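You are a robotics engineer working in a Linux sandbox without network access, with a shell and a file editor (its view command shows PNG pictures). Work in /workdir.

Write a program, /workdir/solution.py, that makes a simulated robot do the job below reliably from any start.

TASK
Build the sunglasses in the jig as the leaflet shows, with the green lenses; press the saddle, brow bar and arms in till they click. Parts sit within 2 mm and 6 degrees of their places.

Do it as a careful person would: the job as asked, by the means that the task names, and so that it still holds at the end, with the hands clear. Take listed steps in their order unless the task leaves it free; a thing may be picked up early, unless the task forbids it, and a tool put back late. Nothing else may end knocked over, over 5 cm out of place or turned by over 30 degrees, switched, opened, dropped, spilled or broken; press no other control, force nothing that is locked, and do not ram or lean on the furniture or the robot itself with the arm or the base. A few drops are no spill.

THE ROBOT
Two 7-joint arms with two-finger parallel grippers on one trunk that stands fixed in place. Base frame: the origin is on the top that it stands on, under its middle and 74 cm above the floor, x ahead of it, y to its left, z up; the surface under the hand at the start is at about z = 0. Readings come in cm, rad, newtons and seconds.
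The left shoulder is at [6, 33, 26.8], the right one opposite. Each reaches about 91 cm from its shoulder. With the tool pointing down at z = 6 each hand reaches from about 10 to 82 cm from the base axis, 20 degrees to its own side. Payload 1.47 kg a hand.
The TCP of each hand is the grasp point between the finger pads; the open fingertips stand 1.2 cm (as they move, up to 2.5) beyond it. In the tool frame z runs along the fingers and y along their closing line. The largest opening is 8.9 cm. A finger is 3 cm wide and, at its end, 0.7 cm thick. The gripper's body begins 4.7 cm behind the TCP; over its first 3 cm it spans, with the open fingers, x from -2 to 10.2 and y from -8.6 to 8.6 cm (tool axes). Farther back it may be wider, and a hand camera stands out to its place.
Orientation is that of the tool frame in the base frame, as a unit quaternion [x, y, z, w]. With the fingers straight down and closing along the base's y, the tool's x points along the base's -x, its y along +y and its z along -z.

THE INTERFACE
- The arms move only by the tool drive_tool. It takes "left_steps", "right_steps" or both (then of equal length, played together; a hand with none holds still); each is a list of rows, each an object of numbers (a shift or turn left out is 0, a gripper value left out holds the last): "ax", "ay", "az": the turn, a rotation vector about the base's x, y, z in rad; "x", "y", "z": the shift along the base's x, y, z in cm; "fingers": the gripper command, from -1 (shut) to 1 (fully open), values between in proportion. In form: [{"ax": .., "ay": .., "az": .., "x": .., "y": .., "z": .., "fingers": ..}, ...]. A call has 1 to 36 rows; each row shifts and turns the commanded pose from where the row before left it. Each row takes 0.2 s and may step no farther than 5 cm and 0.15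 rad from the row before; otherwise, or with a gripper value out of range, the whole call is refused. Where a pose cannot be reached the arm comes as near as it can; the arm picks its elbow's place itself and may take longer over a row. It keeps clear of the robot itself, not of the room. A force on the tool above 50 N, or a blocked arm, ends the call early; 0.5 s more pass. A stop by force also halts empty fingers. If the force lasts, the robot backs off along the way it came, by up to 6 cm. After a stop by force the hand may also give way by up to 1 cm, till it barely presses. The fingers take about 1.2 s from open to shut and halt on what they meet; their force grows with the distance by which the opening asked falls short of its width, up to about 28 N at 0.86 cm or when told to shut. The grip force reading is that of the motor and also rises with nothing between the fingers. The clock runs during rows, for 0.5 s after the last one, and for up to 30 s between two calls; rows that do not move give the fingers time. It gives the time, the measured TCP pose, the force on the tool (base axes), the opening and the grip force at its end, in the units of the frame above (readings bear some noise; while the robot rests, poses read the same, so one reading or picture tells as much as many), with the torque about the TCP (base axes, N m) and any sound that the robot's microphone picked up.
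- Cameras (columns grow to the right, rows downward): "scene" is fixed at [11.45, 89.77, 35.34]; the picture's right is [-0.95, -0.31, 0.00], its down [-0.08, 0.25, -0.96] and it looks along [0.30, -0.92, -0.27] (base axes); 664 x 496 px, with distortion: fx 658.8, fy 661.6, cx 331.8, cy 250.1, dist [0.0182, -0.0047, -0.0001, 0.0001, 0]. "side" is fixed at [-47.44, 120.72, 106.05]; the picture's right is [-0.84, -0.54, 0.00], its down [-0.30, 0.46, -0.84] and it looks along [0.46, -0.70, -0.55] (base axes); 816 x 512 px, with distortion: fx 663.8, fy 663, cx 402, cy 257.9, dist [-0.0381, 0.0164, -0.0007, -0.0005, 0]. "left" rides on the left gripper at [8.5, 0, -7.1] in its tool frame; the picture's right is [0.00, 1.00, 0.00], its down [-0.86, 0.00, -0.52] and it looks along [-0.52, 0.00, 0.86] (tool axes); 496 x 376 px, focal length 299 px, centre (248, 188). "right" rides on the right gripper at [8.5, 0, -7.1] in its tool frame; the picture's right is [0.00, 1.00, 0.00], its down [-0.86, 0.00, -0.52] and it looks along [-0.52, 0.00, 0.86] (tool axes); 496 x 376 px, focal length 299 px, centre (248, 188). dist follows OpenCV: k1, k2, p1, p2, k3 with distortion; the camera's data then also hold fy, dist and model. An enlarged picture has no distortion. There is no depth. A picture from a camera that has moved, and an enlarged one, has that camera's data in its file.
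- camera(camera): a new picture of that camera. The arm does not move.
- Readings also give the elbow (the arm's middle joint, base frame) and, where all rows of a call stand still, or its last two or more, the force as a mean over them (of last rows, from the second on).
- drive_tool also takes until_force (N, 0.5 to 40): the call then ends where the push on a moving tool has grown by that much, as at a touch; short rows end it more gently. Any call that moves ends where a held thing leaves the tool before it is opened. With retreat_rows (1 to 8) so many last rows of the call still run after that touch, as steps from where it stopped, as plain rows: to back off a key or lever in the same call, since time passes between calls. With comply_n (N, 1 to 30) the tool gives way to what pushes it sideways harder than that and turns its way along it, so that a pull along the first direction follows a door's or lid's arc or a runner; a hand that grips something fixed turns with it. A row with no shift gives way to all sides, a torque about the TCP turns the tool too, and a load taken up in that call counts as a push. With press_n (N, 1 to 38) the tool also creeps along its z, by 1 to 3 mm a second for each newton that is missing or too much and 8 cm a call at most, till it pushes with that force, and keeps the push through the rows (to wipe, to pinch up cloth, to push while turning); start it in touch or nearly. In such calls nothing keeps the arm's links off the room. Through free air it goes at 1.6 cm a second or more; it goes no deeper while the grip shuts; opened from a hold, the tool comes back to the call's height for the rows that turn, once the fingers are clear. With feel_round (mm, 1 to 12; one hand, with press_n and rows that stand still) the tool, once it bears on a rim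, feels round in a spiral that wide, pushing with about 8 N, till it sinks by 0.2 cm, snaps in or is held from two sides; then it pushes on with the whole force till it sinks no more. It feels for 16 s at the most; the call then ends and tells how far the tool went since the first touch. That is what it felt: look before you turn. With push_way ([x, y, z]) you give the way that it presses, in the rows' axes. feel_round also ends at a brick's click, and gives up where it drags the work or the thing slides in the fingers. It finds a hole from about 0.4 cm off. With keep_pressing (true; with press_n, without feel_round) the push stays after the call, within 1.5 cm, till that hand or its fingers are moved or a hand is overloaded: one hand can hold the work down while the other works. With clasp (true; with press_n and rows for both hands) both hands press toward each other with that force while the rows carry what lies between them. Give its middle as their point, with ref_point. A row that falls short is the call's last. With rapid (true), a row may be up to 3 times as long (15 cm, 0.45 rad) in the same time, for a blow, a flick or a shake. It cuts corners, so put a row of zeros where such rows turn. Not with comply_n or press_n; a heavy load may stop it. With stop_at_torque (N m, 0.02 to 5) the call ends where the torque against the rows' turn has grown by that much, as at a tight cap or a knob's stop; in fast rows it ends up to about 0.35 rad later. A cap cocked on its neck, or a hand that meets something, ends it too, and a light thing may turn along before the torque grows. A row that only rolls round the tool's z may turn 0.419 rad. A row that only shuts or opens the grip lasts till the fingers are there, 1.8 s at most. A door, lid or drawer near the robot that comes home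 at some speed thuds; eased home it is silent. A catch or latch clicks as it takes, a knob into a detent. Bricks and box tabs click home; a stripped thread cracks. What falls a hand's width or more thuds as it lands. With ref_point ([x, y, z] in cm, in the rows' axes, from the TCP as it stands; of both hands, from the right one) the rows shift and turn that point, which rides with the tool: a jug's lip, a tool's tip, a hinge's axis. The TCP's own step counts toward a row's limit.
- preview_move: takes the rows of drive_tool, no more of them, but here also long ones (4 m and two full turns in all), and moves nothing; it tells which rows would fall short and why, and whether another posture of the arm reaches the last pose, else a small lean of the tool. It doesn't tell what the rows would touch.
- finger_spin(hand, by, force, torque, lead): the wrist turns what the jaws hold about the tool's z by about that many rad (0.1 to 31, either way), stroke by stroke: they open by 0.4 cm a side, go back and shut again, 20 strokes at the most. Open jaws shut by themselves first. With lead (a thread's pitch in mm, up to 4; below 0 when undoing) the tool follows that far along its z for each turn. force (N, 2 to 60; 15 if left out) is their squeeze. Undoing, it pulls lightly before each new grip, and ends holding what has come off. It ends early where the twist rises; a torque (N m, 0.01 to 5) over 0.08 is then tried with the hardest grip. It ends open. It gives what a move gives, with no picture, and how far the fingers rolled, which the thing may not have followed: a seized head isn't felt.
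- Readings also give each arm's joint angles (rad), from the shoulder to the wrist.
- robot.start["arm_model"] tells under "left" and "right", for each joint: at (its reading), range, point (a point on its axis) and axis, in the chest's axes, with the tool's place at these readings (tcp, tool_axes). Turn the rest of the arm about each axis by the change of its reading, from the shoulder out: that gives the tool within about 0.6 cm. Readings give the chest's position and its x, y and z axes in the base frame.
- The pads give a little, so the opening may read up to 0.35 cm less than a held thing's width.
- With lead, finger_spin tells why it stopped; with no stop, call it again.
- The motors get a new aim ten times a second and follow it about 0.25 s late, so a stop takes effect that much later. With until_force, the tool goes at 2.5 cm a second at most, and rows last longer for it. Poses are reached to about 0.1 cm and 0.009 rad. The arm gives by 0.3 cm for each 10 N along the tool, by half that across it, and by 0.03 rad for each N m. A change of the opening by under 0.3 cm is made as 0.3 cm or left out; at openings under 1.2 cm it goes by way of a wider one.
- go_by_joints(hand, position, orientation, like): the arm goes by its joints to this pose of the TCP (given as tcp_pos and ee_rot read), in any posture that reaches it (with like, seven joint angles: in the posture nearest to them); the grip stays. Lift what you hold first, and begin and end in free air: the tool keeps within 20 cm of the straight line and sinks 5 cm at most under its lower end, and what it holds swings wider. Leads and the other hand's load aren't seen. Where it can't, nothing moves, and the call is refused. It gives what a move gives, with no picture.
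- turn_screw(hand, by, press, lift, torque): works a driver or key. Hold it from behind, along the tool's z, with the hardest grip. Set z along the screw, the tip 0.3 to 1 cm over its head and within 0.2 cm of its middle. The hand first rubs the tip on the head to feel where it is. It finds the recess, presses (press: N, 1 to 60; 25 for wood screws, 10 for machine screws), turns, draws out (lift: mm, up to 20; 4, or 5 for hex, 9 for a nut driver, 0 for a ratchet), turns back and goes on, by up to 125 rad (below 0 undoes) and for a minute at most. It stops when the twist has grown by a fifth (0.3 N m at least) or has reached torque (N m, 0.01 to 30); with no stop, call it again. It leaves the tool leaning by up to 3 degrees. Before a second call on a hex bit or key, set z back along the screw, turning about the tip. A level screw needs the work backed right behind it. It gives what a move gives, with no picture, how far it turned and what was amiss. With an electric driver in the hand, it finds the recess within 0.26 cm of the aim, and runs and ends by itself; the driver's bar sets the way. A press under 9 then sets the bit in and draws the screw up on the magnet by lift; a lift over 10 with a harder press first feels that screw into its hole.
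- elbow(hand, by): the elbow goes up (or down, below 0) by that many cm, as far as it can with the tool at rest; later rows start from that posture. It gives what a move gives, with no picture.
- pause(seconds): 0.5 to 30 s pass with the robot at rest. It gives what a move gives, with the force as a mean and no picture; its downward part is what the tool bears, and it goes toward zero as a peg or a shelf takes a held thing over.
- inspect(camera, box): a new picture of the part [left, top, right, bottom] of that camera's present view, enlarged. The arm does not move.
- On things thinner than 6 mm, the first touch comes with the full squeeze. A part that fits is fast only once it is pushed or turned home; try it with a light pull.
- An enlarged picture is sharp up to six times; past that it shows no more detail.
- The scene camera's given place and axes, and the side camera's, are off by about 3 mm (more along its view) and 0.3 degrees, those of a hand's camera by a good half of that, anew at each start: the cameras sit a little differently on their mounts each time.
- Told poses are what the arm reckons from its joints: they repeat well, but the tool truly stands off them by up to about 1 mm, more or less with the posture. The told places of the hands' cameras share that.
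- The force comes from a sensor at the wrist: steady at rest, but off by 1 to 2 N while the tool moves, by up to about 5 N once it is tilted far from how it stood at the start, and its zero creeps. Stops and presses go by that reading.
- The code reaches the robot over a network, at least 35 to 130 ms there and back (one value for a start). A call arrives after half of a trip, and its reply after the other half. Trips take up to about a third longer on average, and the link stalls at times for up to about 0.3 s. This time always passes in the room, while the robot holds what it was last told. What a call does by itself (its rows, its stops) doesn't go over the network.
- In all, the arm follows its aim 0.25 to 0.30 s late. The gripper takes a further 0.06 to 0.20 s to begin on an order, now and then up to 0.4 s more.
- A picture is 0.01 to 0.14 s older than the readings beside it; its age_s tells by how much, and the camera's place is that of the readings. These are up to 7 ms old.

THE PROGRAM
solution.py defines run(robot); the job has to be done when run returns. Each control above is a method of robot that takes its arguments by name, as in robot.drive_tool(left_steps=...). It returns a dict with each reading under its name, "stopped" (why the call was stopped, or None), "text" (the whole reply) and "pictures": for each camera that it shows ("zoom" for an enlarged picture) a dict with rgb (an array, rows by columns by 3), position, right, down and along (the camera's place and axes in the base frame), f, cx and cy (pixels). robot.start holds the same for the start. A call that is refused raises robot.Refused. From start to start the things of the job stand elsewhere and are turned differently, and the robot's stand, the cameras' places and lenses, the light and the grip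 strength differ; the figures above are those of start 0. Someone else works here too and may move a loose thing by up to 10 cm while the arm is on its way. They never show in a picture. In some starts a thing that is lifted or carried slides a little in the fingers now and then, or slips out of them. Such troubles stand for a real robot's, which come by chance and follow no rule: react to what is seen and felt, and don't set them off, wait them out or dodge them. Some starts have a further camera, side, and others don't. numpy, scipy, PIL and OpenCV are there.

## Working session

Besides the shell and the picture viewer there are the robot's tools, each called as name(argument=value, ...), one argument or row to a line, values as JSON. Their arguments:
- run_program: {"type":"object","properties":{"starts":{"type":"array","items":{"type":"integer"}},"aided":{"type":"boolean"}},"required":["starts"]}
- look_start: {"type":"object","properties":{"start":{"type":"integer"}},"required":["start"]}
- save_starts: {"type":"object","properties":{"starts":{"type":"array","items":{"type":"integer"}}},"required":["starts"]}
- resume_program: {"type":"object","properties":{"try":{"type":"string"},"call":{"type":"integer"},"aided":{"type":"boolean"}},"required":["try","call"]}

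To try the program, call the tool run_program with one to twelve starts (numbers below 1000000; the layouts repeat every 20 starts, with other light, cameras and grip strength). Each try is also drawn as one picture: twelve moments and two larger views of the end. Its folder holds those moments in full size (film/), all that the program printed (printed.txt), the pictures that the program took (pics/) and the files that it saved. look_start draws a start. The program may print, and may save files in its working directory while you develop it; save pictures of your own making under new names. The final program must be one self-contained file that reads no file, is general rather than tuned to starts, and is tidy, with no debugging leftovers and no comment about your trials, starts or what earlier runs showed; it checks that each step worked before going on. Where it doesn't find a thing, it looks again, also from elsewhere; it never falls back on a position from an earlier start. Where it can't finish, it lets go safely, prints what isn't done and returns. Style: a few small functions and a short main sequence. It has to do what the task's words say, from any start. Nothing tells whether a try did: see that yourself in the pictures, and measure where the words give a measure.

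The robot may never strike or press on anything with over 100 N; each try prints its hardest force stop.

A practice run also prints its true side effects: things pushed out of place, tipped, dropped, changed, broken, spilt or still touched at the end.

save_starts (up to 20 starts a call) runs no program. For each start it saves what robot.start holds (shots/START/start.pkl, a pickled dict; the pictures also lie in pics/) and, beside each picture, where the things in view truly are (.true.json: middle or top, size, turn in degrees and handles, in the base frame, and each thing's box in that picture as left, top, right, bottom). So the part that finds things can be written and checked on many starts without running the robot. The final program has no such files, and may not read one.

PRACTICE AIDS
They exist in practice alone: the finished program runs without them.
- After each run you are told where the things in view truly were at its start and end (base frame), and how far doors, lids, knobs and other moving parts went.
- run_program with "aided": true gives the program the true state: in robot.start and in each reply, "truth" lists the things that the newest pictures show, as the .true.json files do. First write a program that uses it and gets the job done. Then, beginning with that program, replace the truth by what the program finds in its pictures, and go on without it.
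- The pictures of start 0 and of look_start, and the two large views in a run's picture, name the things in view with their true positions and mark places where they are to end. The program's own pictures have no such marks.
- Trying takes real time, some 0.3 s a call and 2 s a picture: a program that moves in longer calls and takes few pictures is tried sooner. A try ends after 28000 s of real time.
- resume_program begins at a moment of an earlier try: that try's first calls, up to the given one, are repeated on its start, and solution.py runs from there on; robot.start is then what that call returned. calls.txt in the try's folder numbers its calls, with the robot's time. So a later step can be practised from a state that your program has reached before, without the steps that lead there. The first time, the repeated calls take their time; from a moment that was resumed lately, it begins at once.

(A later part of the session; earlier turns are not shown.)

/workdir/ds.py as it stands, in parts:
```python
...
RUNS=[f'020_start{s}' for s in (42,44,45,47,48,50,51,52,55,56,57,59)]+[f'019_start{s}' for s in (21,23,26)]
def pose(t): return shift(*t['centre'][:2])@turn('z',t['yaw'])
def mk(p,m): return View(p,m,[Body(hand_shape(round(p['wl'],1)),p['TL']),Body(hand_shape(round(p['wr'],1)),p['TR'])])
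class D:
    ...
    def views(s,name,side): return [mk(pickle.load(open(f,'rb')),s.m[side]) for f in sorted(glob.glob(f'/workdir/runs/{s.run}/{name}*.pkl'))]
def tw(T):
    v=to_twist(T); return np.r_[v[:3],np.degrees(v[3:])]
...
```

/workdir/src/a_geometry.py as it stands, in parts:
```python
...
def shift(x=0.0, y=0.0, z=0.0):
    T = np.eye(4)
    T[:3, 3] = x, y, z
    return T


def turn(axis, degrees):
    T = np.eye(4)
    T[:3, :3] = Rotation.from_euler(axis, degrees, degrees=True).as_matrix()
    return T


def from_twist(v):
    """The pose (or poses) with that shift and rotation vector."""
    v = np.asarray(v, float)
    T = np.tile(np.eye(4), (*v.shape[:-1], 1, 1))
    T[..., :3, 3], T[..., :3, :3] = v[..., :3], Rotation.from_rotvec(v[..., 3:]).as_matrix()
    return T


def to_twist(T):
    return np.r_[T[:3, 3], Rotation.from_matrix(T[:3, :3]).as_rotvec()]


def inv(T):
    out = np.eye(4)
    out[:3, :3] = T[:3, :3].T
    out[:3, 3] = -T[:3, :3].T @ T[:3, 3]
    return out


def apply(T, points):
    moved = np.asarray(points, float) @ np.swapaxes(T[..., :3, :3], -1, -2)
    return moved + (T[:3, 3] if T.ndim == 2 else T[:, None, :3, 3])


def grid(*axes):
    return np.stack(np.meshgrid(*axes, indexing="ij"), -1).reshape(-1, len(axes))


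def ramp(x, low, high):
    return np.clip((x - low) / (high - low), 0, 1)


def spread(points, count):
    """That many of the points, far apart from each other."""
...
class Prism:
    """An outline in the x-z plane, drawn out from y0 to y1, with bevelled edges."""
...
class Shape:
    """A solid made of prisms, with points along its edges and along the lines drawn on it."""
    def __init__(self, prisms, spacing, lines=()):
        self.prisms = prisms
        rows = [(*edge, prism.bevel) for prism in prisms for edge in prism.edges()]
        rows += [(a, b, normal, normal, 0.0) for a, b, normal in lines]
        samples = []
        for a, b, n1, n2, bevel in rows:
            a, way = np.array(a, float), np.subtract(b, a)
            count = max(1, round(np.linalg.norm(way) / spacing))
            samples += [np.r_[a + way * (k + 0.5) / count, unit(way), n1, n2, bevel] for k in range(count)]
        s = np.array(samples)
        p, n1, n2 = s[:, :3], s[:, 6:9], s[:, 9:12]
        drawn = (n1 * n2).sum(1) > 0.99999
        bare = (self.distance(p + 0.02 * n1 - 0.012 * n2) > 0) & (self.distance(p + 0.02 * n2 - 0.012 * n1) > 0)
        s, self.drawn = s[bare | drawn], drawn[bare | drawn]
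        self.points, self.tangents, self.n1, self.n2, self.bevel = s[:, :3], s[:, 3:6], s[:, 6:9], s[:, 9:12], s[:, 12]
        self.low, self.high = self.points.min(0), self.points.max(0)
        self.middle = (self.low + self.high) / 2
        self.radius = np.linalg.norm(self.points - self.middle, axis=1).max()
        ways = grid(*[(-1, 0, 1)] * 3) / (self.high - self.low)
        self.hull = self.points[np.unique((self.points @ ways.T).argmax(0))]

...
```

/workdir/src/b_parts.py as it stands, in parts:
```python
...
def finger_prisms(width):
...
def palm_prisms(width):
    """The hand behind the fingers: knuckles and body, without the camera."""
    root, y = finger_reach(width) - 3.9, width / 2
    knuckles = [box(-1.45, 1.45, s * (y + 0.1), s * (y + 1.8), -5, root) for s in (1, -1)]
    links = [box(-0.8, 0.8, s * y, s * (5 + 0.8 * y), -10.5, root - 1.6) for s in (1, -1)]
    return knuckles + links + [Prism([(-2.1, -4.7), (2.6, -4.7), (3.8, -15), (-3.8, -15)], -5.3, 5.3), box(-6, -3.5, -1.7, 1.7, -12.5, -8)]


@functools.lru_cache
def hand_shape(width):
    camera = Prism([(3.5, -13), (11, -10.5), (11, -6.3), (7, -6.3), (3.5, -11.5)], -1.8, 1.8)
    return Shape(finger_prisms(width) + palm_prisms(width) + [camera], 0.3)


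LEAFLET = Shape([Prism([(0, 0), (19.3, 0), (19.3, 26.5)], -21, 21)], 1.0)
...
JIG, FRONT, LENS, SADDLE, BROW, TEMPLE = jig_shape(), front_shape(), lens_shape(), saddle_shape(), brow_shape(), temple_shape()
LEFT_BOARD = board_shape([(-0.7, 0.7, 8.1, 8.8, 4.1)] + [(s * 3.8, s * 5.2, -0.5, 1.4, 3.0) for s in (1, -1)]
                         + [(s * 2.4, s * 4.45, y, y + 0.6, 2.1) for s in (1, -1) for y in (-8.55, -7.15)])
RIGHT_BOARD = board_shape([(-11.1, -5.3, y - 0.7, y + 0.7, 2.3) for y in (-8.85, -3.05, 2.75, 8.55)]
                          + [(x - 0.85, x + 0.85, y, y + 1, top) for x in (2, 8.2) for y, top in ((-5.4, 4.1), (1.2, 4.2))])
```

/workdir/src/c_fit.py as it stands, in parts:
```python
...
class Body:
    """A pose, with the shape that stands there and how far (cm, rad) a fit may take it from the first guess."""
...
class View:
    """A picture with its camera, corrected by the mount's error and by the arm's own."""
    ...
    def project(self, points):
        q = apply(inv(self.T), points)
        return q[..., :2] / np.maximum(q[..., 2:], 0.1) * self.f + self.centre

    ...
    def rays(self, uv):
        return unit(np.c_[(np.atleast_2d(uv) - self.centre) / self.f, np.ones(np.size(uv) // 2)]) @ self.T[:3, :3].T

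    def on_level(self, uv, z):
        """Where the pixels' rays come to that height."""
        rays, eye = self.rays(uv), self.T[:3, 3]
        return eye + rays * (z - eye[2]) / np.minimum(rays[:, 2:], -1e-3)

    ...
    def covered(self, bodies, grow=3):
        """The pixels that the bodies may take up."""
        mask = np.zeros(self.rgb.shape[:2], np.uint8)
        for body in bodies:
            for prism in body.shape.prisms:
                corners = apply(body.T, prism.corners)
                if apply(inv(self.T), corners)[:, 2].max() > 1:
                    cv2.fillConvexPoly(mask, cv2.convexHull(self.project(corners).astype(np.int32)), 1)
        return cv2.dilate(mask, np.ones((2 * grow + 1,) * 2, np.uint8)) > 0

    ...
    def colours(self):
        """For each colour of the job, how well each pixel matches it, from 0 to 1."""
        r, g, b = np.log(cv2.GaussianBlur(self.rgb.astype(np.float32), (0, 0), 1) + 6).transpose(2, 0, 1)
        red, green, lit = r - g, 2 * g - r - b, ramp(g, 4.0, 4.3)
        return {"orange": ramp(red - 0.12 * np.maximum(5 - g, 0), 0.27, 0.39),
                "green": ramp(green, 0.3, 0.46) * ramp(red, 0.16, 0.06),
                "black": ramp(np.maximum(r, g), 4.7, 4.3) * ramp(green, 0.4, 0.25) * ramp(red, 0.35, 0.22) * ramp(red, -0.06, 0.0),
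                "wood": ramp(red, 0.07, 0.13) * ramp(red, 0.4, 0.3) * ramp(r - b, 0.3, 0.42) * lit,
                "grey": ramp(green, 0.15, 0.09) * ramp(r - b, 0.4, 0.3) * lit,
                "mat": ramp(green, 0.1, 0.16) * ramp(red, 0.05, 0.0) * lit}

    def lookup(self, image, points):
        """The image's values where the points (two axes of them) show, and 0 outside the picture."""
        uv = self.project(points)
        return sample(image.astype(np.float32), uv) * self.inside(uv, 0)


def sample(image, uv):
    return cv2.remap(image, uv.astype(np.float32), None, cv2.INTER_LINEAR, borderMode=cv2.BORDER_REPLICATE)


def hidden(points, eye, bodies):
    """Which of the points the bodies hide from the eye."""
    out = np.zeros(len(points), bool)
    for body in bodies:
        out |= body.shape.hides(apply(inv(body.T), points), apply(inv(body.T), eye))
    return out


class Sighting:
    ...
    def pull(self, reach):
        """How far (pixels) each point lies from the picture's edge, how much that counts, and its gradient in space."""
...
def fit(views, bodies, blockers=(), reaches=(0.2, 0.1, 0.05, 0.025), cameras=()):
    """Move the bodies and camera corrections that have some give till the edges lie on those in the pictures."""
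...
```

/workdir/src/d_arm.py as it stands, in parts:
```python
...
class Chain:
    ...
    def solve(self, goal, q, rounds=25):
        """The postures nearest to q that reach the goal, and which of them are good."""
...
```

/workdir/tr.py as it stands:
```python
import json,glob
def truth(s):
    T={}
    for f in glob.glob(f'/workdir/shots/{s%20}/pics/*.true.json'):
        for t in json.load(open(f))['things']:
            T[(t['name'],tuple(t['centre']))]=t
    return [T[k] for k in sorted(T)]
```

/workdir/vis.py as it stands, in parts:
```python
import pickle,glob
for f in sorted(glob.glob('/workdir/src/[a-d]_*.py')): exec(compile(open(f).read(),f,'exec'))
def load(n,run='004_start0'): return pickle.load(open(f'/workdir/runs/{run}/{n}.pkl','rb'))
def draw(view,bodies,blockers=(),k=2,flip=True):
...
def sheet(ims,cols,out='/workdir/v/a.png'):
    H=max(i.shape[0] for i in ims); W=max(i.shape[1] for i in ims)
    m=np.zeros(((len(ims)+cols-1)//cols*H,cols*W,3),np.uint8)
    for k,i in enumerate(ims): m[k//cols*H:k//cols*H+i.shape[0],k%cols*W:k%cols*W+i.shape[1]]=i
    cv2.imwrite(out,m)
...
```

View /workdir/v/a.png

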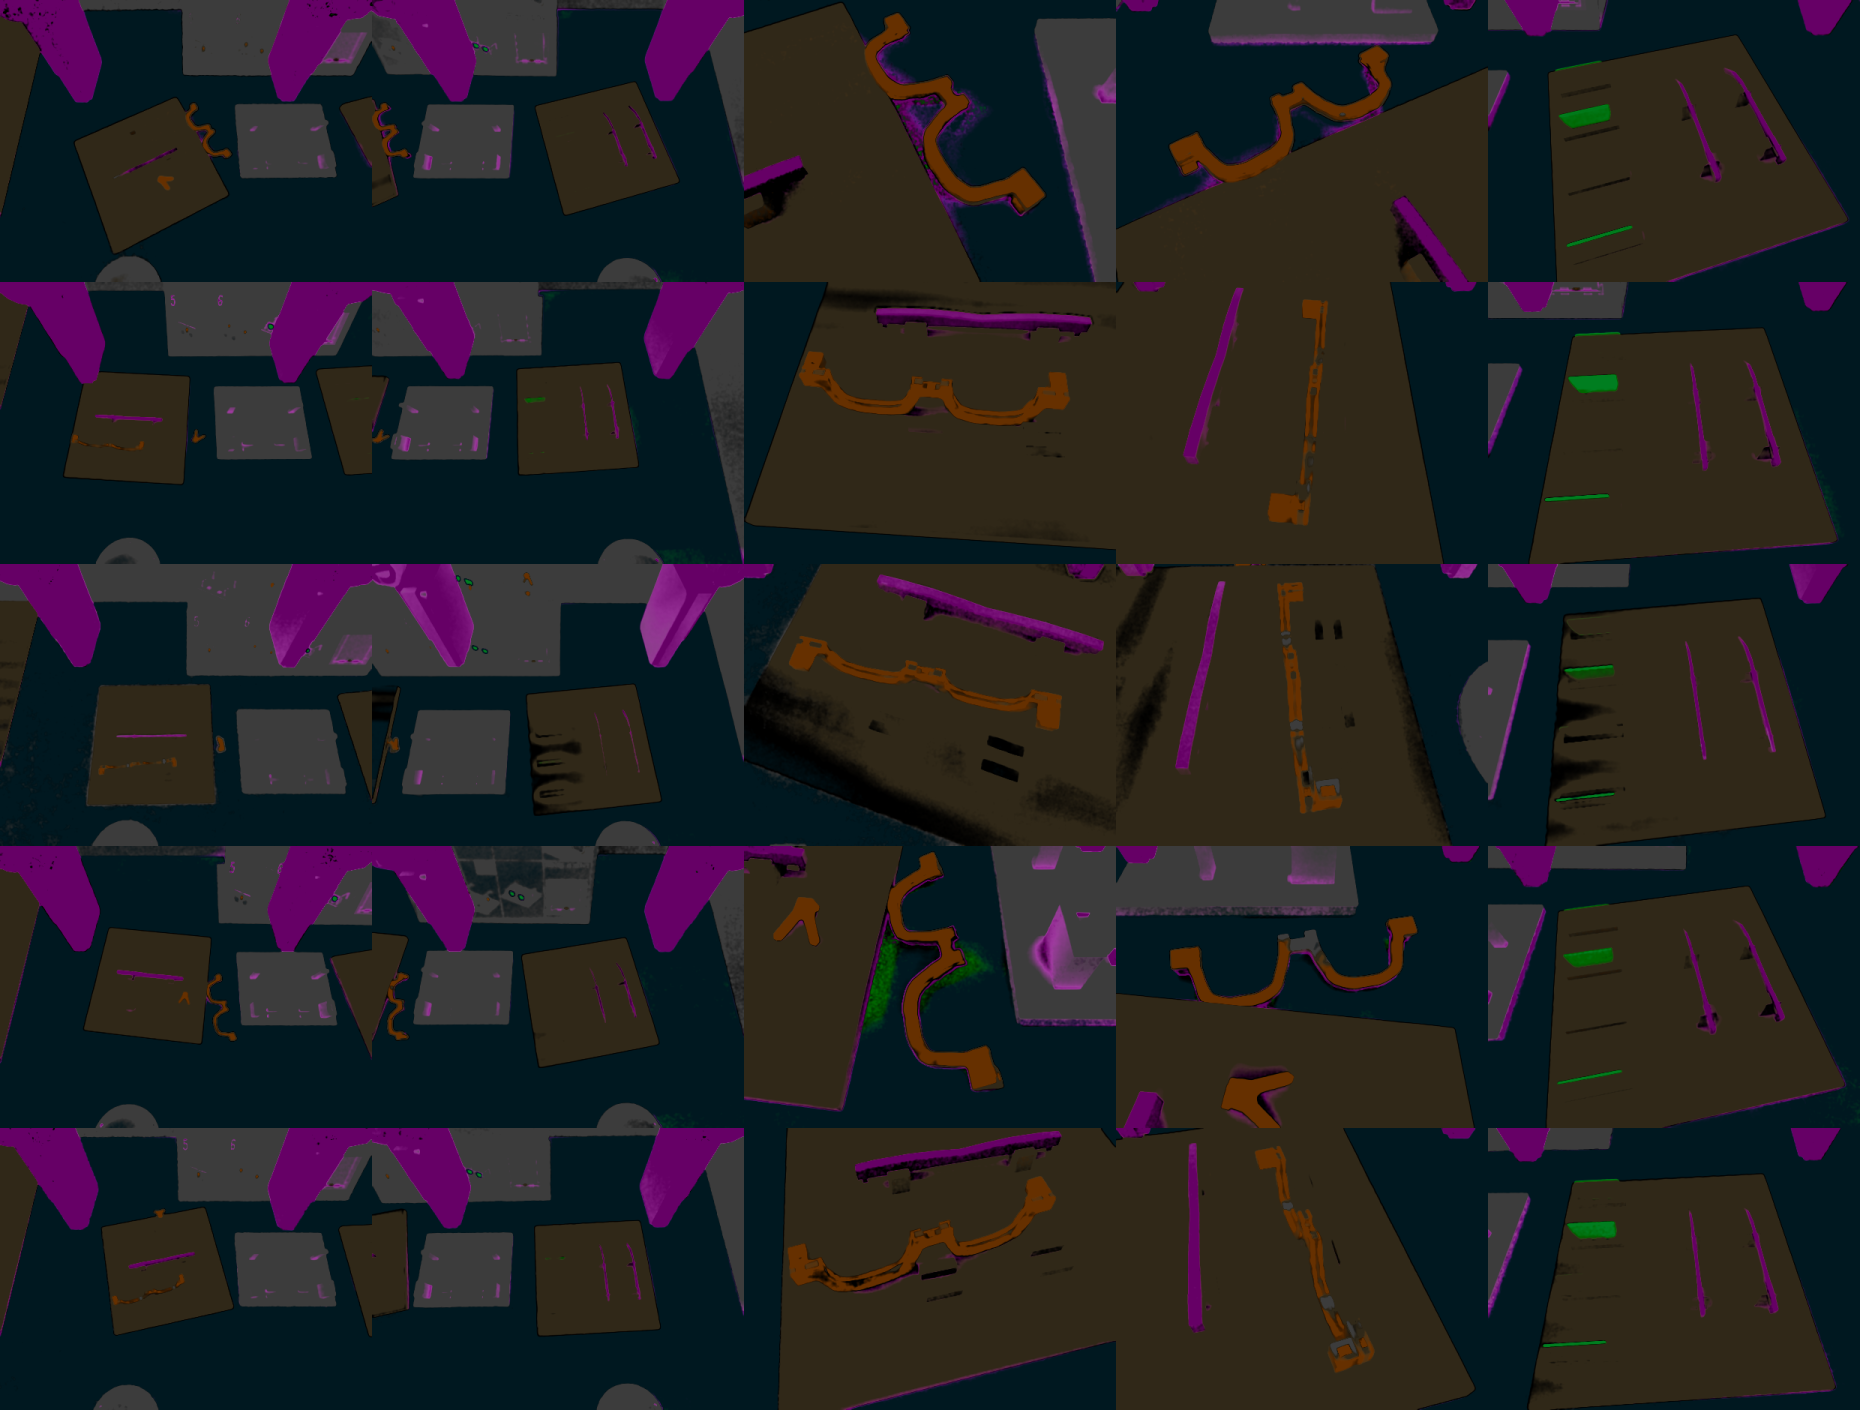

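```bash
cd /workdir; python - <<'E'
s=open('/workdir/src/c_fit.py').read()
s=s.replace("[:, 2].max() > 1:","[:, 2].min() > 0.5:")
i=s.index('        red, green, lit ='); j=s.index('    def lookup')
s=s[:i]+'''        red, green = r - g, 2 * g - r - b
        return {"orange": ramp(red - 0.12 * np.maximum(5 - g, 0), 0.26, 0.38),
                "green": ramp(green, 0.38, 0.54) * ramp(red, 0.16, 0.06),
                "black": ramp(np.maximum(r, g), 4.7, 4.3) * ramp(green, 0.3, 0.18) * ramp(red, 0.35, 0.22) * ramp(red, -0.05, 0.01),
                "mat": ramp(green, 0.08, 0.15) * ramp(red, 0.06, 0.0)}

'''+s[j:]
s+='''

def support(sightings, body):
    """The share of the body's contour that lies on edges in the pictures, in the view where it is least."""
    shares = [s.pull(0.02)[1][s.contour] for s in sightings if s.body is body]
    return min([share.mean() for share in shares if len(share) > 15], default=0.0)
'''
open('/workdir/src/c_fit.py','w').write(s)
s=open('/workdir/src/b_parts.py').read()
s=s.replace('''def hand_shape(width):
    camera = Prism([(3.5, -13), (11, -10.5), (11, -6.3), (7, -6.3), (3.5, -11.5)], -1.8, 1.8)
    return Shape(finger_prisms(width) + palm_prisms(width) + [camera], 0.3)
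''','''def hand_shape(width, camera=True):
    bracket = Prism([(3.5, -13), (11, -10.5), (11, -6.3), (7, -6.3), (3.5, -11.5)], -1.8, 1.8)
    return Shape(finger_prisms(width) + palm_prisms(width) + [bracket] * camera, 0.3)
''')
open('/workdir/src/b_parts.py','w').write(s)
s=open('/workdir/ds.py').read()
s=s.replace("hand_shape(round(p['wl'],1))","hand_shape(round(p['wl'],1),False)").replace("hand_shape(round(p['wr'],1))","hand_shape(round(p['wr'],1),False)")
open('/workdir/ds.py','w').write(s)
s=open('/workdir/vis.py').read()
s=s.replace("[a-d]_*.py","[a-dg]_*.py")
open('/workdir/vis.py','w').write(s)
E
cat > src/g_find.py <<'E'


# ---------------------------------------------------------------- finding things in pictures

ON_TABLE = [1, 1, 0.01, 0.001, 0.001, 0.1]


def find_plate(views, face, size, xs, ys):
    """The pose of a thing that faces the robot, from how a rectangular face of it stands out from the mat."""
    side = np.linspace(-1, 1, 7)
    ring = np.r_[grid(side, (-1, 1), (0,)), grid((-1, 1), side, (0,))]
    inner, outer = (apply(face, ring * [size[0] / 2 + d, size[1] / 2 + d, 0]) for d in (-0.8, 0.8))
    poses = from_twist(grid(np.arange(*xs), np.arange(*ys), (0,), (0,), (0,), np.radians(np.arange(-132, -47, 4))))
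    score = np.zeros(len(poses))
    for view in views:
        mat = cv2.GaussianBlur((view.colours["mat"] - 0.5) * ~view.covered(view.hands), (0, 0), 2)
        score += (view.lookup(mat, apply(poses, outer)) - view.lookup(mat, apply(poses, inner))).mean(1)
    if score.max() < 0.3:
        raise Trouble("the jig, a board or the leaflet was not found")
    return poses[score.argmax()]


def mat_extent(views):
    """How far the mat is seen to reach to the right and ahead: the walls stand no nearer."""
    spots = grid(np.arange(15, 95.0), np.arange(-85, 60.0), (0,)).reshape(80, -1, 3)
    mat = np.max([view.lookup(view.colours["mat"], spots) for view in views], axis=0) > 0.6
    return spots[0, mat.sum(0) > 8, 1].min(), spots[mat.sum(1) > 8, 0, 0].max()


def blobs(view, kind, known):
    """The places of patches in the kind's colour that no known body explains, each with how badly its length suits."""
    mask = (view.colours[kind.colour] > 0.4) & ~view.covered((*view.hands, *known))
    link = np.ones((int(1.2 * view.scale(view.on_level(view.centre, 2)[0])),) * 2, np.uint8)
    count, labels = cv2.connectedComponents(cv2.dilate(mask.astype(np.uint8), link))
    for label in range(1, count):
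        pixels = np.argwhere(mask & (labels == label))[:, ::-1]
        middle, sides, _ = cv2.minAreaRect(view.on_level(pixels, 2)[:, :2].astype(np.float32))
        if len(pixels) > 12:
            yield np.r_[middle, 2], abs(np.log(max(sides) / (1.8 * kind.shape.radius) + 1e-3))


def coverage(views, body, colour, blockers):
    """The share of the body's visible bulk that shows in its colour."""
    points = apply(body.T, body.shape.points - 0.1 * (body.shape.n1 + body.shape.n2))
    shown = [view.lookup(view.colours[colour], points[None])[0, ~hidden(points, view.T[:3, 3], (*blockers, *view.hands))] for view in views]
    return np.concatenate([*shown, [0]]).mean()


def match_silhouettes(views, kind, place, known):
    """Poses of any orientation near the place whose outlines agree with the coloured patches, best first."""
    shape, rng, patches = kind.shape, np.random.default_rng(0), []
    for view in views:
        scale, near = view.scale(place), np.zeros(view.rgb.shape[:2], np.uint8)
        cv2.circle(near, view.project(place).astype(int), int((shape.radius + 2) * scale), 1, -1)
        mask = ((view.colours[kind.colour] > 0.5) & ~view.covered((*view.hands, *known))).astype(np.uint8) * near
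        mask = cv2.morphologyEx(mask, cv2.MORPH_OPEN, np.ones((3, 3), np.uint8))
        if mask.sum() < 0.15 * scale ** 2:
            return []
        border = spread(np.argwhere(mask > cv2.erode(mask, None))[:, ::-1].astype(np.float32), 50)
        patches.append((view, scale, border, cv2.distanceTransform(1 - mask, cv2.DIST_L2, 3) / scale))
    model, cap = spread(shape.points, 110), 0.3 * shape.radius

    def misfit(poses):
        total = 0
        for view, scale, border, distance in patches:
            uv = view.project(apply(poses, model)).astype(np.float32)
            nearest = ((uv ** 2).sum(2, keepdims=True) - 2 * uv @ border.T).min(1) + (border ** 2).sum(1)
            total += np.minimum(sample(distance, uv), cap).mean(1) + np.minimum(np.sqrt(np.abs(nearest)) / scale, cap).mean(1)
        return total

    across = [np.eye(3) - np.outer(ray, ray) for ray in (view.rays(border.mean(0))[0] for view, _, border, _ in patches)]
    centre = np.linalg.solve(sum(across) + 0.01 * np.eye(3), sum(M @ view.T[:3, 3] for M, view in zip(across, views)) + 0.01 * place)
    middle = shift(*model.mean(0))
    poses = shift(*centre) @ from_twist(np.c_[np.zeros((3000, 3)), Rotation.random(3000, 0).as_rotvec()]) @ inv(middle)
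    costs = misfit(poses)
    for step, count in zip(np.geomspace(0.25, 0.03, 12), np.geomspace(60, 12, 12).astype(int)):
        best = poses[np.argsort(costs)[:count]]
        moves = rng.normal(0, step, (1000 // count, 1, 6)) * np.r_[[0.4 * shape.radius] * 3, 0.6 * shape.radius / (shape.sweep + 0.3)]
        moves[0] = 0
        trials = best @ middle @ from_twist(moves[:, 0])[:, None] @ inv(middle)
        table = misfit(trials.reshape(-1, 4, 4)).reshape(-1, count)
        poses, costs = trials[table.argmin(0), np.arange(count)], table.min(0)
    return list(poses[np.argsort(costs)[:3]])


def best_fit(views, kind, guesses, blockers, give, reaches):
    """The guess, as it is or turned round, that fits the pictures best: a score and the fitted body."""
    found = [(0.0, None)]
    for T in guesses:
        for flip in (0, 180) if kind.two_faced else (0,):
            body = Body(kind.shape, T @ turn("z", flip), give)
            found.append((support(fit(views, [body], blockers, reaches), body), body))
    return max(found, key=lambda entry: entry[0])
E
python - <<'E'
s=open('/workdir/src/a_geometry.py').read()
s=s.replace('''        ways = grid(''','''        self.sweep = np.array([np.linalg.norm(np.delete(self.points - self.middle, i, 1), axis=1).max() for i in range(3)])
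        ways = grid(''')
open('/workdir/src/a_geometry.py','w').write(s)
E
cat > t_find.py <<'E'
from ds import *
import vis,time,types
class Trouble(Exception): pass
vis.Trouble=Trouble
import glob
for r in RUNS+[f'019_start{s}' for s in (20,22,24,25,27,28,29)]:
    n=int(r.split('start')[1]); T={t['name']:t for t in truth(n)}
    V=[mk(pickle.load(open(f'runs/{r}/survey_{k}.pkl','rb')),Body(None,np.eye(4))) for k in ('left','right')]
    t=time.time()
    J=Body(JIG,find_plate(V,shift(z=1.4),(20,17),(18,48),(-14,20)),ON_TABLE); x,y=J.T[:2,3]
    L=Body(LEFT_BOARD,find_plate(V,shift(z=1.2),(25,25),(x-14,x+15),(y+18,y+44)),ON_TABLE)
    R=Body(RIGHT_BOARD,find_plate(V,shift(z=1.2),(25,25),(x-14,x+15),(y-44,y-18)),ON_TABLE)
    F=find_plate(V,shift(0,9.65,13.25)@turn('x',53.9),(42,32.8),(x+8,x+28),(y-14,y+15))
    S=fit(V,[J,L,R],reaches=(.6,.3,.15,.08))
    e=lambda b,n:tw(inv(pose(T[n]))@b)[[0,1,5]].round(1)
    print(n%20,e(J.T,'frame jig'),e(L.T,'left sunglasses parts board'),e(R.T,'right sunglasses parts board'),e(F@shift(0,9.65),'sunglasses leaflet'),np.array(mat_extent(V))-[y,x],np.round([support(S,b) for b in (J,L,R)],2),'%.1fs'%(time.time()-t))
    for nm,sh in ('frame front',FRONT),('nose saddle',SADDLE):
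        K=types.SimpleNamespace(shape=sh,colour='orange')
        B=sorted([b for v in V for b in blobs(v,K,[Body(LEAFLET,F@turn('z',90))])],key=lambda b:b[1])
        print('     ',nm,[(round(float(np.linalg.norm(b[0][:2]-T[nm]['centre'][:2])),1),round(float(b[1]),2)) for b in B[:4]])
E
python t_find.py
```

```text
2 [-0.1 -0.1  0.9] [-0.1  0.2 -0.3] [-0.  -0.2  0.1] [ 0.3 -0.4  1. ] [-60.  39.] [0.57 0.71 0.54] 0.9s
      frame front [(1.7, 0.96), (15.3, 1.6), (7.0, 1.61), (6.4, 2.13)]
      nose saddle [(0.1, 0.21), (14.5, 0.22), (14.2, 0.43), (17.7, 0.75)]
4 [-0.1  0.2  0. ] [-0.1  0.3 -0.4] [-0.2  0.1  0.1] [-0.6 -0.   1. ] [-59.  39.] [0.68 0.86 0.78] 0.8s
      frame front [(0.9, 0.14), (11.7, 1.51)]
      nose saddle [(0.3, 0.12), (10.9, 1.53)]
5 [-0.4 -0.1  0.3] [-0.3  0.1  0.3] [-0.  -0.1 -0.4] [-0.  -0.1  2. ] [-60.  38.] [0.58 0.83 0.73] 0.8s
      frame front [(1.2, 0.84), (7.2, 1.38), (5.3, 1.44), (15.4, 1.65)]
      nose saddle [(14.6, 0.0), (17.9, 0.06), (0.2, 0.26), (15.4, 0.54)]
7 [0.1 0.1 1.3] [0.2 0.2 0.2] [ 0.2 -0.2  0.4] [-0.2  0.1  0. ] [-59.  38.] [0.56 0.7  0.53] 0.8s
      frame front [(0.5, 0.14), (17.8, 1.36), (18.3, 1.46)]
      nose saddle [(0.5, 0.02), (0.1, 0.07), (17.7, 1.52)]
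8 [-0.3  0.2  0.2] [-0.3  0.1  0.5] [-0.2  0.1 -0.3] [0.2 0.7 2. ] [-60.  39.] [0.68 0.82 0.69] 0.8s
      frame front [(2.3, 0.11), (16.4, 1.46), (6.5, 2.03)]
      nose saddle [(0.2, 0.07), (16.0, 0.65), (16.0, 1.28)]
10 [-0.2  0.2  0.2] [-0.2  0.3 -0.2] [-0.1 -0.   0.1] [-0.4  0.5 -1. ] [-60.  39.] [0.66 0.85 0.52] 0.8s
      frame front [(1.4, 0.23), (11.0, 1.49), (7.7, 1.58)]
      nose saddle [(0.0, 0.1), (10.9, 0.19), (11.9, 1.15)]
11 [-0.1  0.  -0. ] [ 0.1  0.1 -0.2] [-0.1 -0.2 -0.5] [-0.5  0.4  0. ] [-60.  38.] [0.69 0.82 0.69] 0.8s
      frame front [(0.9, 0.12), (4.0, 1.28), (7.0, 1.43), (6.9, 1.47)]
      nose saddle [(0.4, 0.05), (0.3, 0.08), (5.2, 0.11), (6.4, 1.51)]
12 [-0.   0.3  0.4] [0.1 0.2 0.1] [ 0.2  0.1 -0.6] [-0.1  0.  -1. ] [-59.  39.] [0.66 0.85 0.57] 0.8s
      frame front [(0.2, 0.05), (0.3, 0.08), (13.6, 1.51)]
      nose saddle [(0.3, 0.12), (13.8, 1.44), (13.9, 1.47)]
15 [0.  0.3 0. ] [ 0.2  0.1 -0.5] [ 0.3  0.2 -0.1] [0.2 0.7 2. ] [-59.  39.] [0.69 0.85 0.72] 0.8s
      frame front [(1.0, 0.12), (19.6, 1.72), (18.2, 1.84)]
      nose saddle [(1.4, 0.33), (0.4, 0.45), (19.1, 1.51)]
16 [-0.2 -0.   0.1] [-0.2  0.1 -0.3] [-0.2  0.  -0.2] [-0.2 -0.3 -2. ] [-59.  38.] [0.71 0.87 0.72] 0.8s
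      frame front [(0.7, 1.17), (6.5, 1.29), (16.7, 1.59), (17.3, 1.69)]
      nose saddle [(23.3, 0.09), (0.1, 0.2), (16.9, 0.21), (0.6, 0.3)]
17 [ 0.1  0.  -0.1] [ 0.1  0.1 -0.4] [ 0.1 -0.1  0.3] [ 0.5  0.7 -1. ] [-59.  39.] [0.75 0.84 0.76] 0.8s
      frame front [(0.3, 0.04), (0.8, 0.06), (7.6, 1.61)]
      nose saddle [(0.2, 0.22), (7.7, 1.43), (8.6, 1.45)]
19 [0.1 0.2 0.2] [ 0.1  0.2 -0.5] [0.2 0.4 0.1] [-0.5  0.3  2. ] [-59.  39.] [0.74 0.84 0.73] 0.8s
      frame front [(3.1, 0.38), (5.6, 0.9), (19.0, 1.92)]
      nose saddle [(22.0, 0.49), (0.7, 0.54), (18.7, 1.01)]
1 [-0.1  0.1  0. ] [-0.2  0.1 -0. ] [-0.2  0.1  0.4] [-0.3  0.6  1. ] [-59.  42.] [0.7  0.85 0.75] 0.8s
      frame front [(12.1, 1.54), (6.9, 1.79), (0.5, 2.03), (7.7, 2.25)]
      nose saddle [(0.3, 0.16), (7.9, 0.41), (11.4, 0.64), (17.3, 0.87)]
3 [-0.2  0.   0.1] [ 0.1  0.2 -0.8] [-0.  -0.   0.3] [ 0.4 -0.1  0. ] [-60.  39.] [0.69 0.81 0.67] 0.8s
      frame front [(1.0, 1.33), (14.6, 1.59), (6.1, 1.91), (7.6, 2.26)]
      nose saddle [(13.9, 0.06), (0.3, 0.2), (13.0, 0.52), (19.4, 0.88)]
6 [-0. -0. -0.] [ 0.  -0.1  0.2] [ 0.1 -0.1  0.5] [-0.6 -0.3 -1. ] [-58.  38.] [0.69 0.83 0.64] 0.8s
      frame front [(1.0, 0.14), (18.7, 1.45)]
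      nose saddle [(0.5, 0.06), (19.3, 1.53)]
0 [-0.1  0.2 -0.1] [-0.2  0.2 -0. ] [-0.2 -0.  -0.6] [0.2 0.7 2. ] [-60.  41.] [0.71 0.84 0.74] 0.8s
      frame front [(17.9, 1.56), (17.4, 1.57), (0.1, 1.73), (5.8, 1.79)]
      nose saddle [(0.3, 0.18), (0.3, 0.19), (17.8, 0.35), (14.5, 0.41)]
2 [0.1 0.1 0.1] [0.  0.3 0. ] [ 0.3  0.  -0. ] [0.3 0.6 1. ] [-59.  38.] [0.48 0.83 0.55] 0.8s
      frame front [(0.8, 0.13), (15.3, 1.47)]
      nose saddle [(0.1, 0.08), (14.5, 1.52)]
4 [-0.1 -0.   0.4] [ 0.   0.1 -0.6] [-0.2 -0.1  0.2] [-0.6 -0.   1. ] [-59.  38.] [0.65 0.84 0.55] 0.7s
      frame front [(0.5, 0.13), (11.6, 1.6)]
      nose saddle [(0.2, 0.21), (11.1, 1.52)]
5 [-0.2  0.   0.3] [-0.2 -0.   0.3] [-0.  -0.  -0.4] [-0.  -0.1  2. ] [-60.  38.] [0.73 0.86 0.75] 0.8s
      frame front [(1.1, 0.82), (7.2, 1.33), (15.4, 1.56), (5.8, 1.66)]
      nose saddle [(14.6, 0.05), (0.1, 0.17), (18.2, 0.27), (15.6, 0.57)]
7 [-0.  -0.   0.3] [ 0.1 -0.  -0. ] [ 0.2 -0.1  0.6] [-0.2  0.1  0. ] [-60.  38.] [0.66 0.83 0.42] 0.7s
      frame front [(0.4, 0.89), (17.7, 1.46), (6.5, 1.51), (18.0, 1.56)]
      nose saddle [(0.6, 0.08), (21.3, 0.12), (0.2, 0.18), (16.2, 0.46)]
8 [ 0.2  0.1 -0.1] [ 0.3 -0.   0.4] [ 0.   0.1 -0.6] [0.2 0.7 2. ] [-58.  38.] [0.68 0.83 0.56] 0.7s
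      frame front [(5.8, 1.23), (0.8, 1.55), (15.7, 1.55), (7.2, 2.06)]
      nose saddle [(17.5, 0.16), (15.7, 0.16), (0.9, 0.17), (16.7, 0.68)]
9 [ 0.1 -0.1  0.1] [ 0.2  0.  -0. ] [ 0.2 -0.2 -0.3] [ 0.4  0.1 -2. ] [-59.  39.] [0.69 0.87 0.78] 0.7s
      frame front [(0.5, 1.08), (5.8, 1.35), (6.5, 1.39), (17.0, 1.48)]
      nose saddle [(15.5, 0.01), (20.3, 0.04), (0.3, 0.1), (17.6, 0.3)]
```

```bash
cd /workdir; sed -i 's/link = np.ones((int(1.2 \* view.scale/link = np.ones((int((0.5 + 0.3 * kind.shape.radius) * view.scale/' src/g_find.py; cat > t_sil.py <<'E'
from ds import *
import vis,time,types,sys
rng=np.random.default_rng(1); ims=[]
nm,sh,pic={'f':('frame front',FRONT,'front'),'s':('nose saddle',SADDLE,'saddle')}[sys.argv[1]]
K=types.SimpleNamespace(shape=sh,colour='orange',two_faced=True)
for r in RUNS:
    d=D(r); V=d.views(pic,'left')
    if len(V)<2: continue
    bl=[d.jig,Body(LEFT_BOARD,pose(d.T['left sunglasses parts board']))]; fit(d.views('board_left','left'),[Body(LEFT_BOARD,bl[1].T,ON_TABLE)])
    bl.append(Body(BROW,bl[1].T@shift(0,.5,2.6)))
    t=time.time(); c=np.array(d.T[nm]['centre']); p=np.r_[c[:2]+rng.normal(0,.1*sh.radius,2),2]
    G=match_silhouettes(V,K,p,[]); t1=time.time()-t
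    sc=[best_fit(V,types.SimpleNamespace(shape=sh,two_faced=False),[g@turn('z',f)],bl,[.5]*3+[.2]*3,(.3,.15,.08,.04,.025) if sh is FRONT else (.12,.06,.03,.02))[0] for g in G for f in (0,180)]
    s,b=best_fit(V,K,G,bl,[.5]*3+[.2]*3,(.3,.15,.08,.04,.025) if sh is FRONT else (.12,.06,.03,.02))
    B=sorted([q for v in d.views('board_left','left')[:1] for q in blobs(v,K,[])],key=lambda b:b[1])
    print(d.n%20,'%.1fs %.1fs'%(t1,time.time()-t),np.round(sc,2),'cov %.2f'%coverage(V,b,'orange',bl),(apply(b.T,sh.middle)-c).round(2),'tilt %.0f/%d'%(np.degrees(np.arccos(b.T[2,2])),d.T[nm]['tilt']),'low %.2f'%apply(b.T,sh.points)[:,2].min(),[(round(float(np.linalg.norm(b[0][:2]-c[:2])),1),round(float(b[1]),2)) for b in B[:2]])
    ims+=[cv2.resize(draw(v,[b],bl,k=1),None,fx=.62,fy=.62,interpolation=cv2.INTER_AREA) for v in V]
sheet(ims,6,f'v/{sys.argv[1]}.png')
E
(OMP_NUM_THREADS=1 python t_sil.py f > v/f.txt 2>&1 &  OMP_NUM_THREADS=1 python t_sil.py s > v/s.txt 2>&1; wait); cat v/f.txt v/s.txt
```

```text
2 0.8s 1.8s [0.77 0.65 0.76 0.65 0.76 0.65] cov 0.82 [-0.01 -0.02  0.06] tilt 1/0 low 1.23 [(1.0, 0.18), (14.8, 1.49)]
4 0.7s 1.7s [0.79 0.66 0.78 0.67 0.78 0.66] cov 0.82 [-0.02  0.03  0.18] tilt 1/0 low 1.37 [(0.6, 0.19), (10.0, 0.89)]
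5 0.8s 1.9s [0.76 0.63 0.76 0.64 0.76 0.64] cov 0.76 [-0.01  0.02  0.11] tilt 1/0 low 1.30 [(0.3, 0.17), (15.3, 1.53)]
7 0.7s 1.7s [0.76 0.67 0.76 0.67 0.75 0.67] cov 0.79 [ 0.05 -0.15  0.05] tilt 2/0 low 1.16 [(0.6, 0.19), (17.7, 1.48)]
8 0.7s 1.9s [0.78 0.69 0.78 0.69 0.78 0.69] cov 0.72 [ 0.02 -0.26  0.08] tilt 1/0 low 1.24 [(1.1, 0.19), (15.7, 1.52)]
10 0.7s 1.9s [0.76 0.68 0.76 0.68 0.76 0.69] cov 0.98 [-0.01 -0.01  0.05] tilt 0/0 low 1.25 [(1.1, 0.19), (10.8, 1.52)]
11 0.7s 1.8s [0.77 0.68 0.78 0.68 0.77 0.68] cov 0.86 [ 0.03 -0.07  0.09] tilt 0/0 low 1.29 [(3.4, 0.17)]
12 0.8s 1.9s [0.87 0.78 0.87 0.78 0.87 0.78] cov 0.93 [0.06 0.05 0.04] tilt 92/93 low 0.10 [(0.3, 0.06), (13.9, 1.5)]
15 0.8s 1.8s [0.8  0.69 0.8  0.69 0.8  0.69] cov 0.84 [-0.01  0.06  0.13] tilt 0/0 low 1.31 [(0.8, 0.18), (17.4, 1.66)]
16 0.6s 1.6s [0.77 0.67 0.77 0.67 0.77 0.68] cov 0.80 [-0.07 -0.02  0.1 ] tilt 0/0 low 1.29 [(0.5, 0.18), (16.5, 1.58)]
17 0.7s 1.7s [0.85 0.76 0.76 0.85 0.76 0.85] cov 0.83 [ 0.1  -0.09  0.1 ] tilt 69/69 low 0.05 [(0.9, 0.05), (7.8, 1.52)]
19 0.7s 1.8s [0.74 0.63 0.75 0.63 0.75 0.63] cov 0.82 [-0.01 -0.02  0.12] tilt 0/0 low 1.32 [(0.6, 0.19), (18.8, 1.85)]
1 0.6s 1.8s [0.75 0.64 0.75 0.64 0.75 0.64] cov 0.70 [-0.03 -0.04  0.05] tilt 0/0 low 1.24 [(0.7, 0.09), (11.5, 1.54)]
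3 0.7s 1.6s [0.73 0.73 0.77 0.73 0.73 0.72] cov 0.84 [-0.07  0.07  0.06] tilt 1/0 low 0.06 [(0.9, 0.14), (15.1, 1.55)]
6 0.6s 1.6s [0.78 0.65 0.78 0.66 0.78 0.65] cov 0.83 [-0.06 -0.11  0.09] tilt 1/0 low 1.30 [(0.6, 0.19), (18.8, 1.35)]
2 0.7s 1.1s [0.87 0.56 0.87 0.53 0.87 0.54] cov 1.00 [0.01 0.08 0.08] tilt 72/72 low 1.25 [(0.5, 0.11), (14.3, 1.57)]
4 0.6s 1.0s [0.75 0.41 0.75 0.43 0.75 0.41] cov 1.00 [0.07 0.08 0.19] tilt 71/72 low 1.31 [(0.2, 0.15), (10.9, 1.58)]
5 0.6s 1.0s [0.77 0.24 0.78 0.23 0.77 0.2 ] cov 1.00 [0.02 0.02 0.1 ] tilt 72/72 low 1.29 [(0.2, 0.14), (15.1, 1.56)]
7 0.6s 0.9s [0.52 0.39 0.54 0.4  0.54 0.39] cov 0.99 [ 0.09 -0.01  0.  ] tilt 76/72 low 1.12 [(0.5, 0.09), (7.3, 1.11)]
8 0.7s 1.1s [0.63 0.38 0.63 0.39 0.63 0.38] cov 0.94 [ 0.03 -0.28  0.1 ] tilt 69/69 low 1.11 [(0.8, 0.13), (15.4, 1.57)]
10 0.6s 1.0s [0.85 0.33 0.85 0.35 0.85 0.34] cov 1.00 [ 0.05 -0.02  0.03] tilt 72/72 low 1.21 [(0.3, 0.14), (10.4, 1.58)]
11 0.7s 1.1s [0.84 0.38 0.84 0.38 0.84 0.39] cov 1.00 [-0.01 -0.03  0.13] tilt 73/72 low 1.31 [(0.4, 0.06), (5.7, 1.56)]
12 0.7s 1.1s [0.75 0.28 0.75 0.28 0.75 0.28] cov 1.00 [ 0.06 -0.01  0.11] tilt 73/72 low 1.27 [(0.1, 0.12), (13.1, 0.8)]
15 0.7s 1.1s [0.85 0.37 0.85 0.32 0.85 0.37] cov 1.00 [-0.05  0.01  0.16] tilt 90/90 low 0.13 [(1.2, 0.27), (18.8, 1.57)]
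16 0.7s 1.1s [0.82 0.33 0.81 0.34 0.81 0.34] cov 1.00 [-0.06  0.02  0.02] tilt 109/110 low 0.04 [(0.5, 0.2), (16.9, 1.56)]
17 0.7s 1.1s [0.84 0.36 0.83 0.16 0.83 0.15] cov 1.00 [ 0.12 -0.08  0.05] tilt 73/72 low 1.23 [(0.1, 0.13), (7.1, 1.34)]
19 0.7s 1.1s [0.91 0.27 0.91 0.27 0.91 0.27] cov 1.00 [-0.03 -0.02  0.15] tilt 42/42 low 0.13 [(0.8, 0.47), (19.1, 1.57)]
1 0.7s 1.1s [0.87 0.2  0.87 0.19 0.87 0.25] cov 1.00 [-0.06 -0.02  0.09] tilt 72/72 low 1.27 [(0.5, 0.16), (11.3, 1.48)]
3 0.7s 1.0s [0.85 0.25 0.85 0.23 0.85 0.25] cov 1.00 [-0.07  0.06  0.13] tilt 72/72 low 1.32 [(0.3, 0.17), (15.3, 1.53)]
6 0.7s 1.0s [0.8  0.35 0.8  0.25 0.8  0.29] cov 1.00 [-0.06 -0.07  0.12] tilt 73/72 low 1.30 [(0.2, 0.04), (18.5, 1.58)]
```

```bash
cd /workdir; cat > t_mount.py <<'E'
from ds import *
A={'left':[],'right':[]}; ims=[]
for r in RUNS:
    d=D(r)
    for k in A:
        p=pickle.load(open(f'runs/{r}/survey_{k}.pkl','rb')); m=Body(None,np.eye(4),[.3]*3+[.0001]*3); m.T=m.guess=from_twist(np.r_[0,0,0,to_twist(d.m[k].T)[3:]])
        v=View(p,m); F=Body(Shape(finger_prisms(p['wl' if k=='left' else 'wr']),.2),p['TL' if k=='left' else 'TR'])
        fit([v],[F],cameras=[m],reaches=(.2,.1,.05,.03))
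        A[k].append(np.r_[tw(m.T)[:3],tw(d.m[k].T)[:3]])
        if len(ims)<4: ims.append(draw(v,[F],k=1.6))
for k in A:
    a=np.array(A[k]); print(k); print(np.c_[a,a[:,:3]-a[:,3:]].round(2)); print('mean',a.mean(0),'sd',a.std(0),'diff sd',(a[:,:3]-a[:,3:]).std(0))
sheet(ims,2)
E
python t_mount.py
```

```text
left
[[-0.1  -0.06  0.1  -0.16 -0.03 -0.09  0.06 -0.02  0.19]
 [-0.15 -0.17  0.23 -0.16 -0.09  0.04  0.   -0.08  0.19]
 [-0.16 -0.08 -0.27 -0.2   0.03 -0.48  0.04 -0.11  0.22]
 [ 0.18 -0.04 -0.12  0.08 -0.05 -0.39  0.1   0.01  0.28]
 [-0.09 -0.12 -0.07 -0.02 -0.07 -0.38 -0.07 -0.05  0.31]
 [-0.11 -0.17  0.   -0.09 -0.11 -0.11 -0.02 -0.07  0.11]
 [-0.02 -0.1  -0.26 -0.06 -0.02 -0.46  0.05 -0.08  0.19]
 [-0.01 -0.08 -0.03 -0.   -0.04 -0.21 -0.   -0.05  0.18]
 [ 0.1  -0.11 -0.22  0.12 -0.03 -0.41 -0.02 -0.08  0.19]
 [-0.05  0.    0.06 -0.09  0.07 -0.07  0.04 -0.07  0.12]
 [-0.11  0.08  0.07 -0.06  0.1  -0.1  -0.05 -0.02  0.17]
 [-0.13 -0.09  0.21 -0.15 -0.01 -0.01  0.02 -0.08  0.21]
 [-0.    0.04  0.33  0.01  0.11  0.14 -0.02 -0.07  0.19]
 [ 0.06 -0.14 -0.18  0.07 -0.   -0.43 -0.   -0.14  0.25]
 [ 0.1   0.16  0.07  0.07  0.26 -0.12  0.03 -0.09  0.18]]
mean [-0.031 -0.059 -0.006 -0.042  0.007 -0.205] sd [0.101 0.091 0.177 0.098 0.091 0.198] diff sd [0.043 0.036 0.05 ]
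right
[[ 0.09  0.14  0.23  0.04  0.22  0.06  0.05 -0.08  0.17]
 [ 0.08  0.01 -0.11  0.07  0.14 -0.33  0.   -0.13  0.22]
 [ 0.04  0.15  0.36  0.03  0.21  0.19  0.02 -0.06  0.17]
 [ 0.18  0.33  0.19  0.16  0.42  0.07  0.01 -0.08  0.12]
 [-0.01  0.03  0.23  0.03  0.01 -0.   -0.05  0.01  0.23]
 [ 0.09 -0.01  0.25  0.07  0.05  0.09  0.02 -0.06  0.16]
 [-0.1   0.05  0.27 -0.09  0.17  0.07 -0.01 -0.12  0.2 ]
 [ 0.15  0.01  0.2   0.16 -0.05  0.14 -0.    0.06  0.06]
 [ 0.04 -0.14  0.29  0.09 -0.09  0.11 -0.05 -0.05  0.18]
 [-0.02  0.02  0.01 -0.    0.11 -0.14 -0.02 -0.09  0.15]
 [ 0.19  0.25  0.24  0.15  0.27  0.02  0.04 -0.02  0.23]
 [-0.02 -0.07  0.29 -0.03  0.    0.03  0.01 -0.07  0.26]
 [ 0.12  0.    0.02  0.1   0.09 -0.19  0.01 -0.09  0.21]
 [ 0.01  0.14  0.17  0.01  0.22 -0.01 -0.   -0.07  0.18]
 [-0.03  0.02 -0.24  0.03  0.09 -0.37 -0.06 -0.07  0.13]]
mean [ 0.053  0.063  0.159  0.055  0.125 -0.019] sd [0.081 0.117 0.161 0.068 0.128 0.16 ] diff sd [0.031 0.047 0.048]
```

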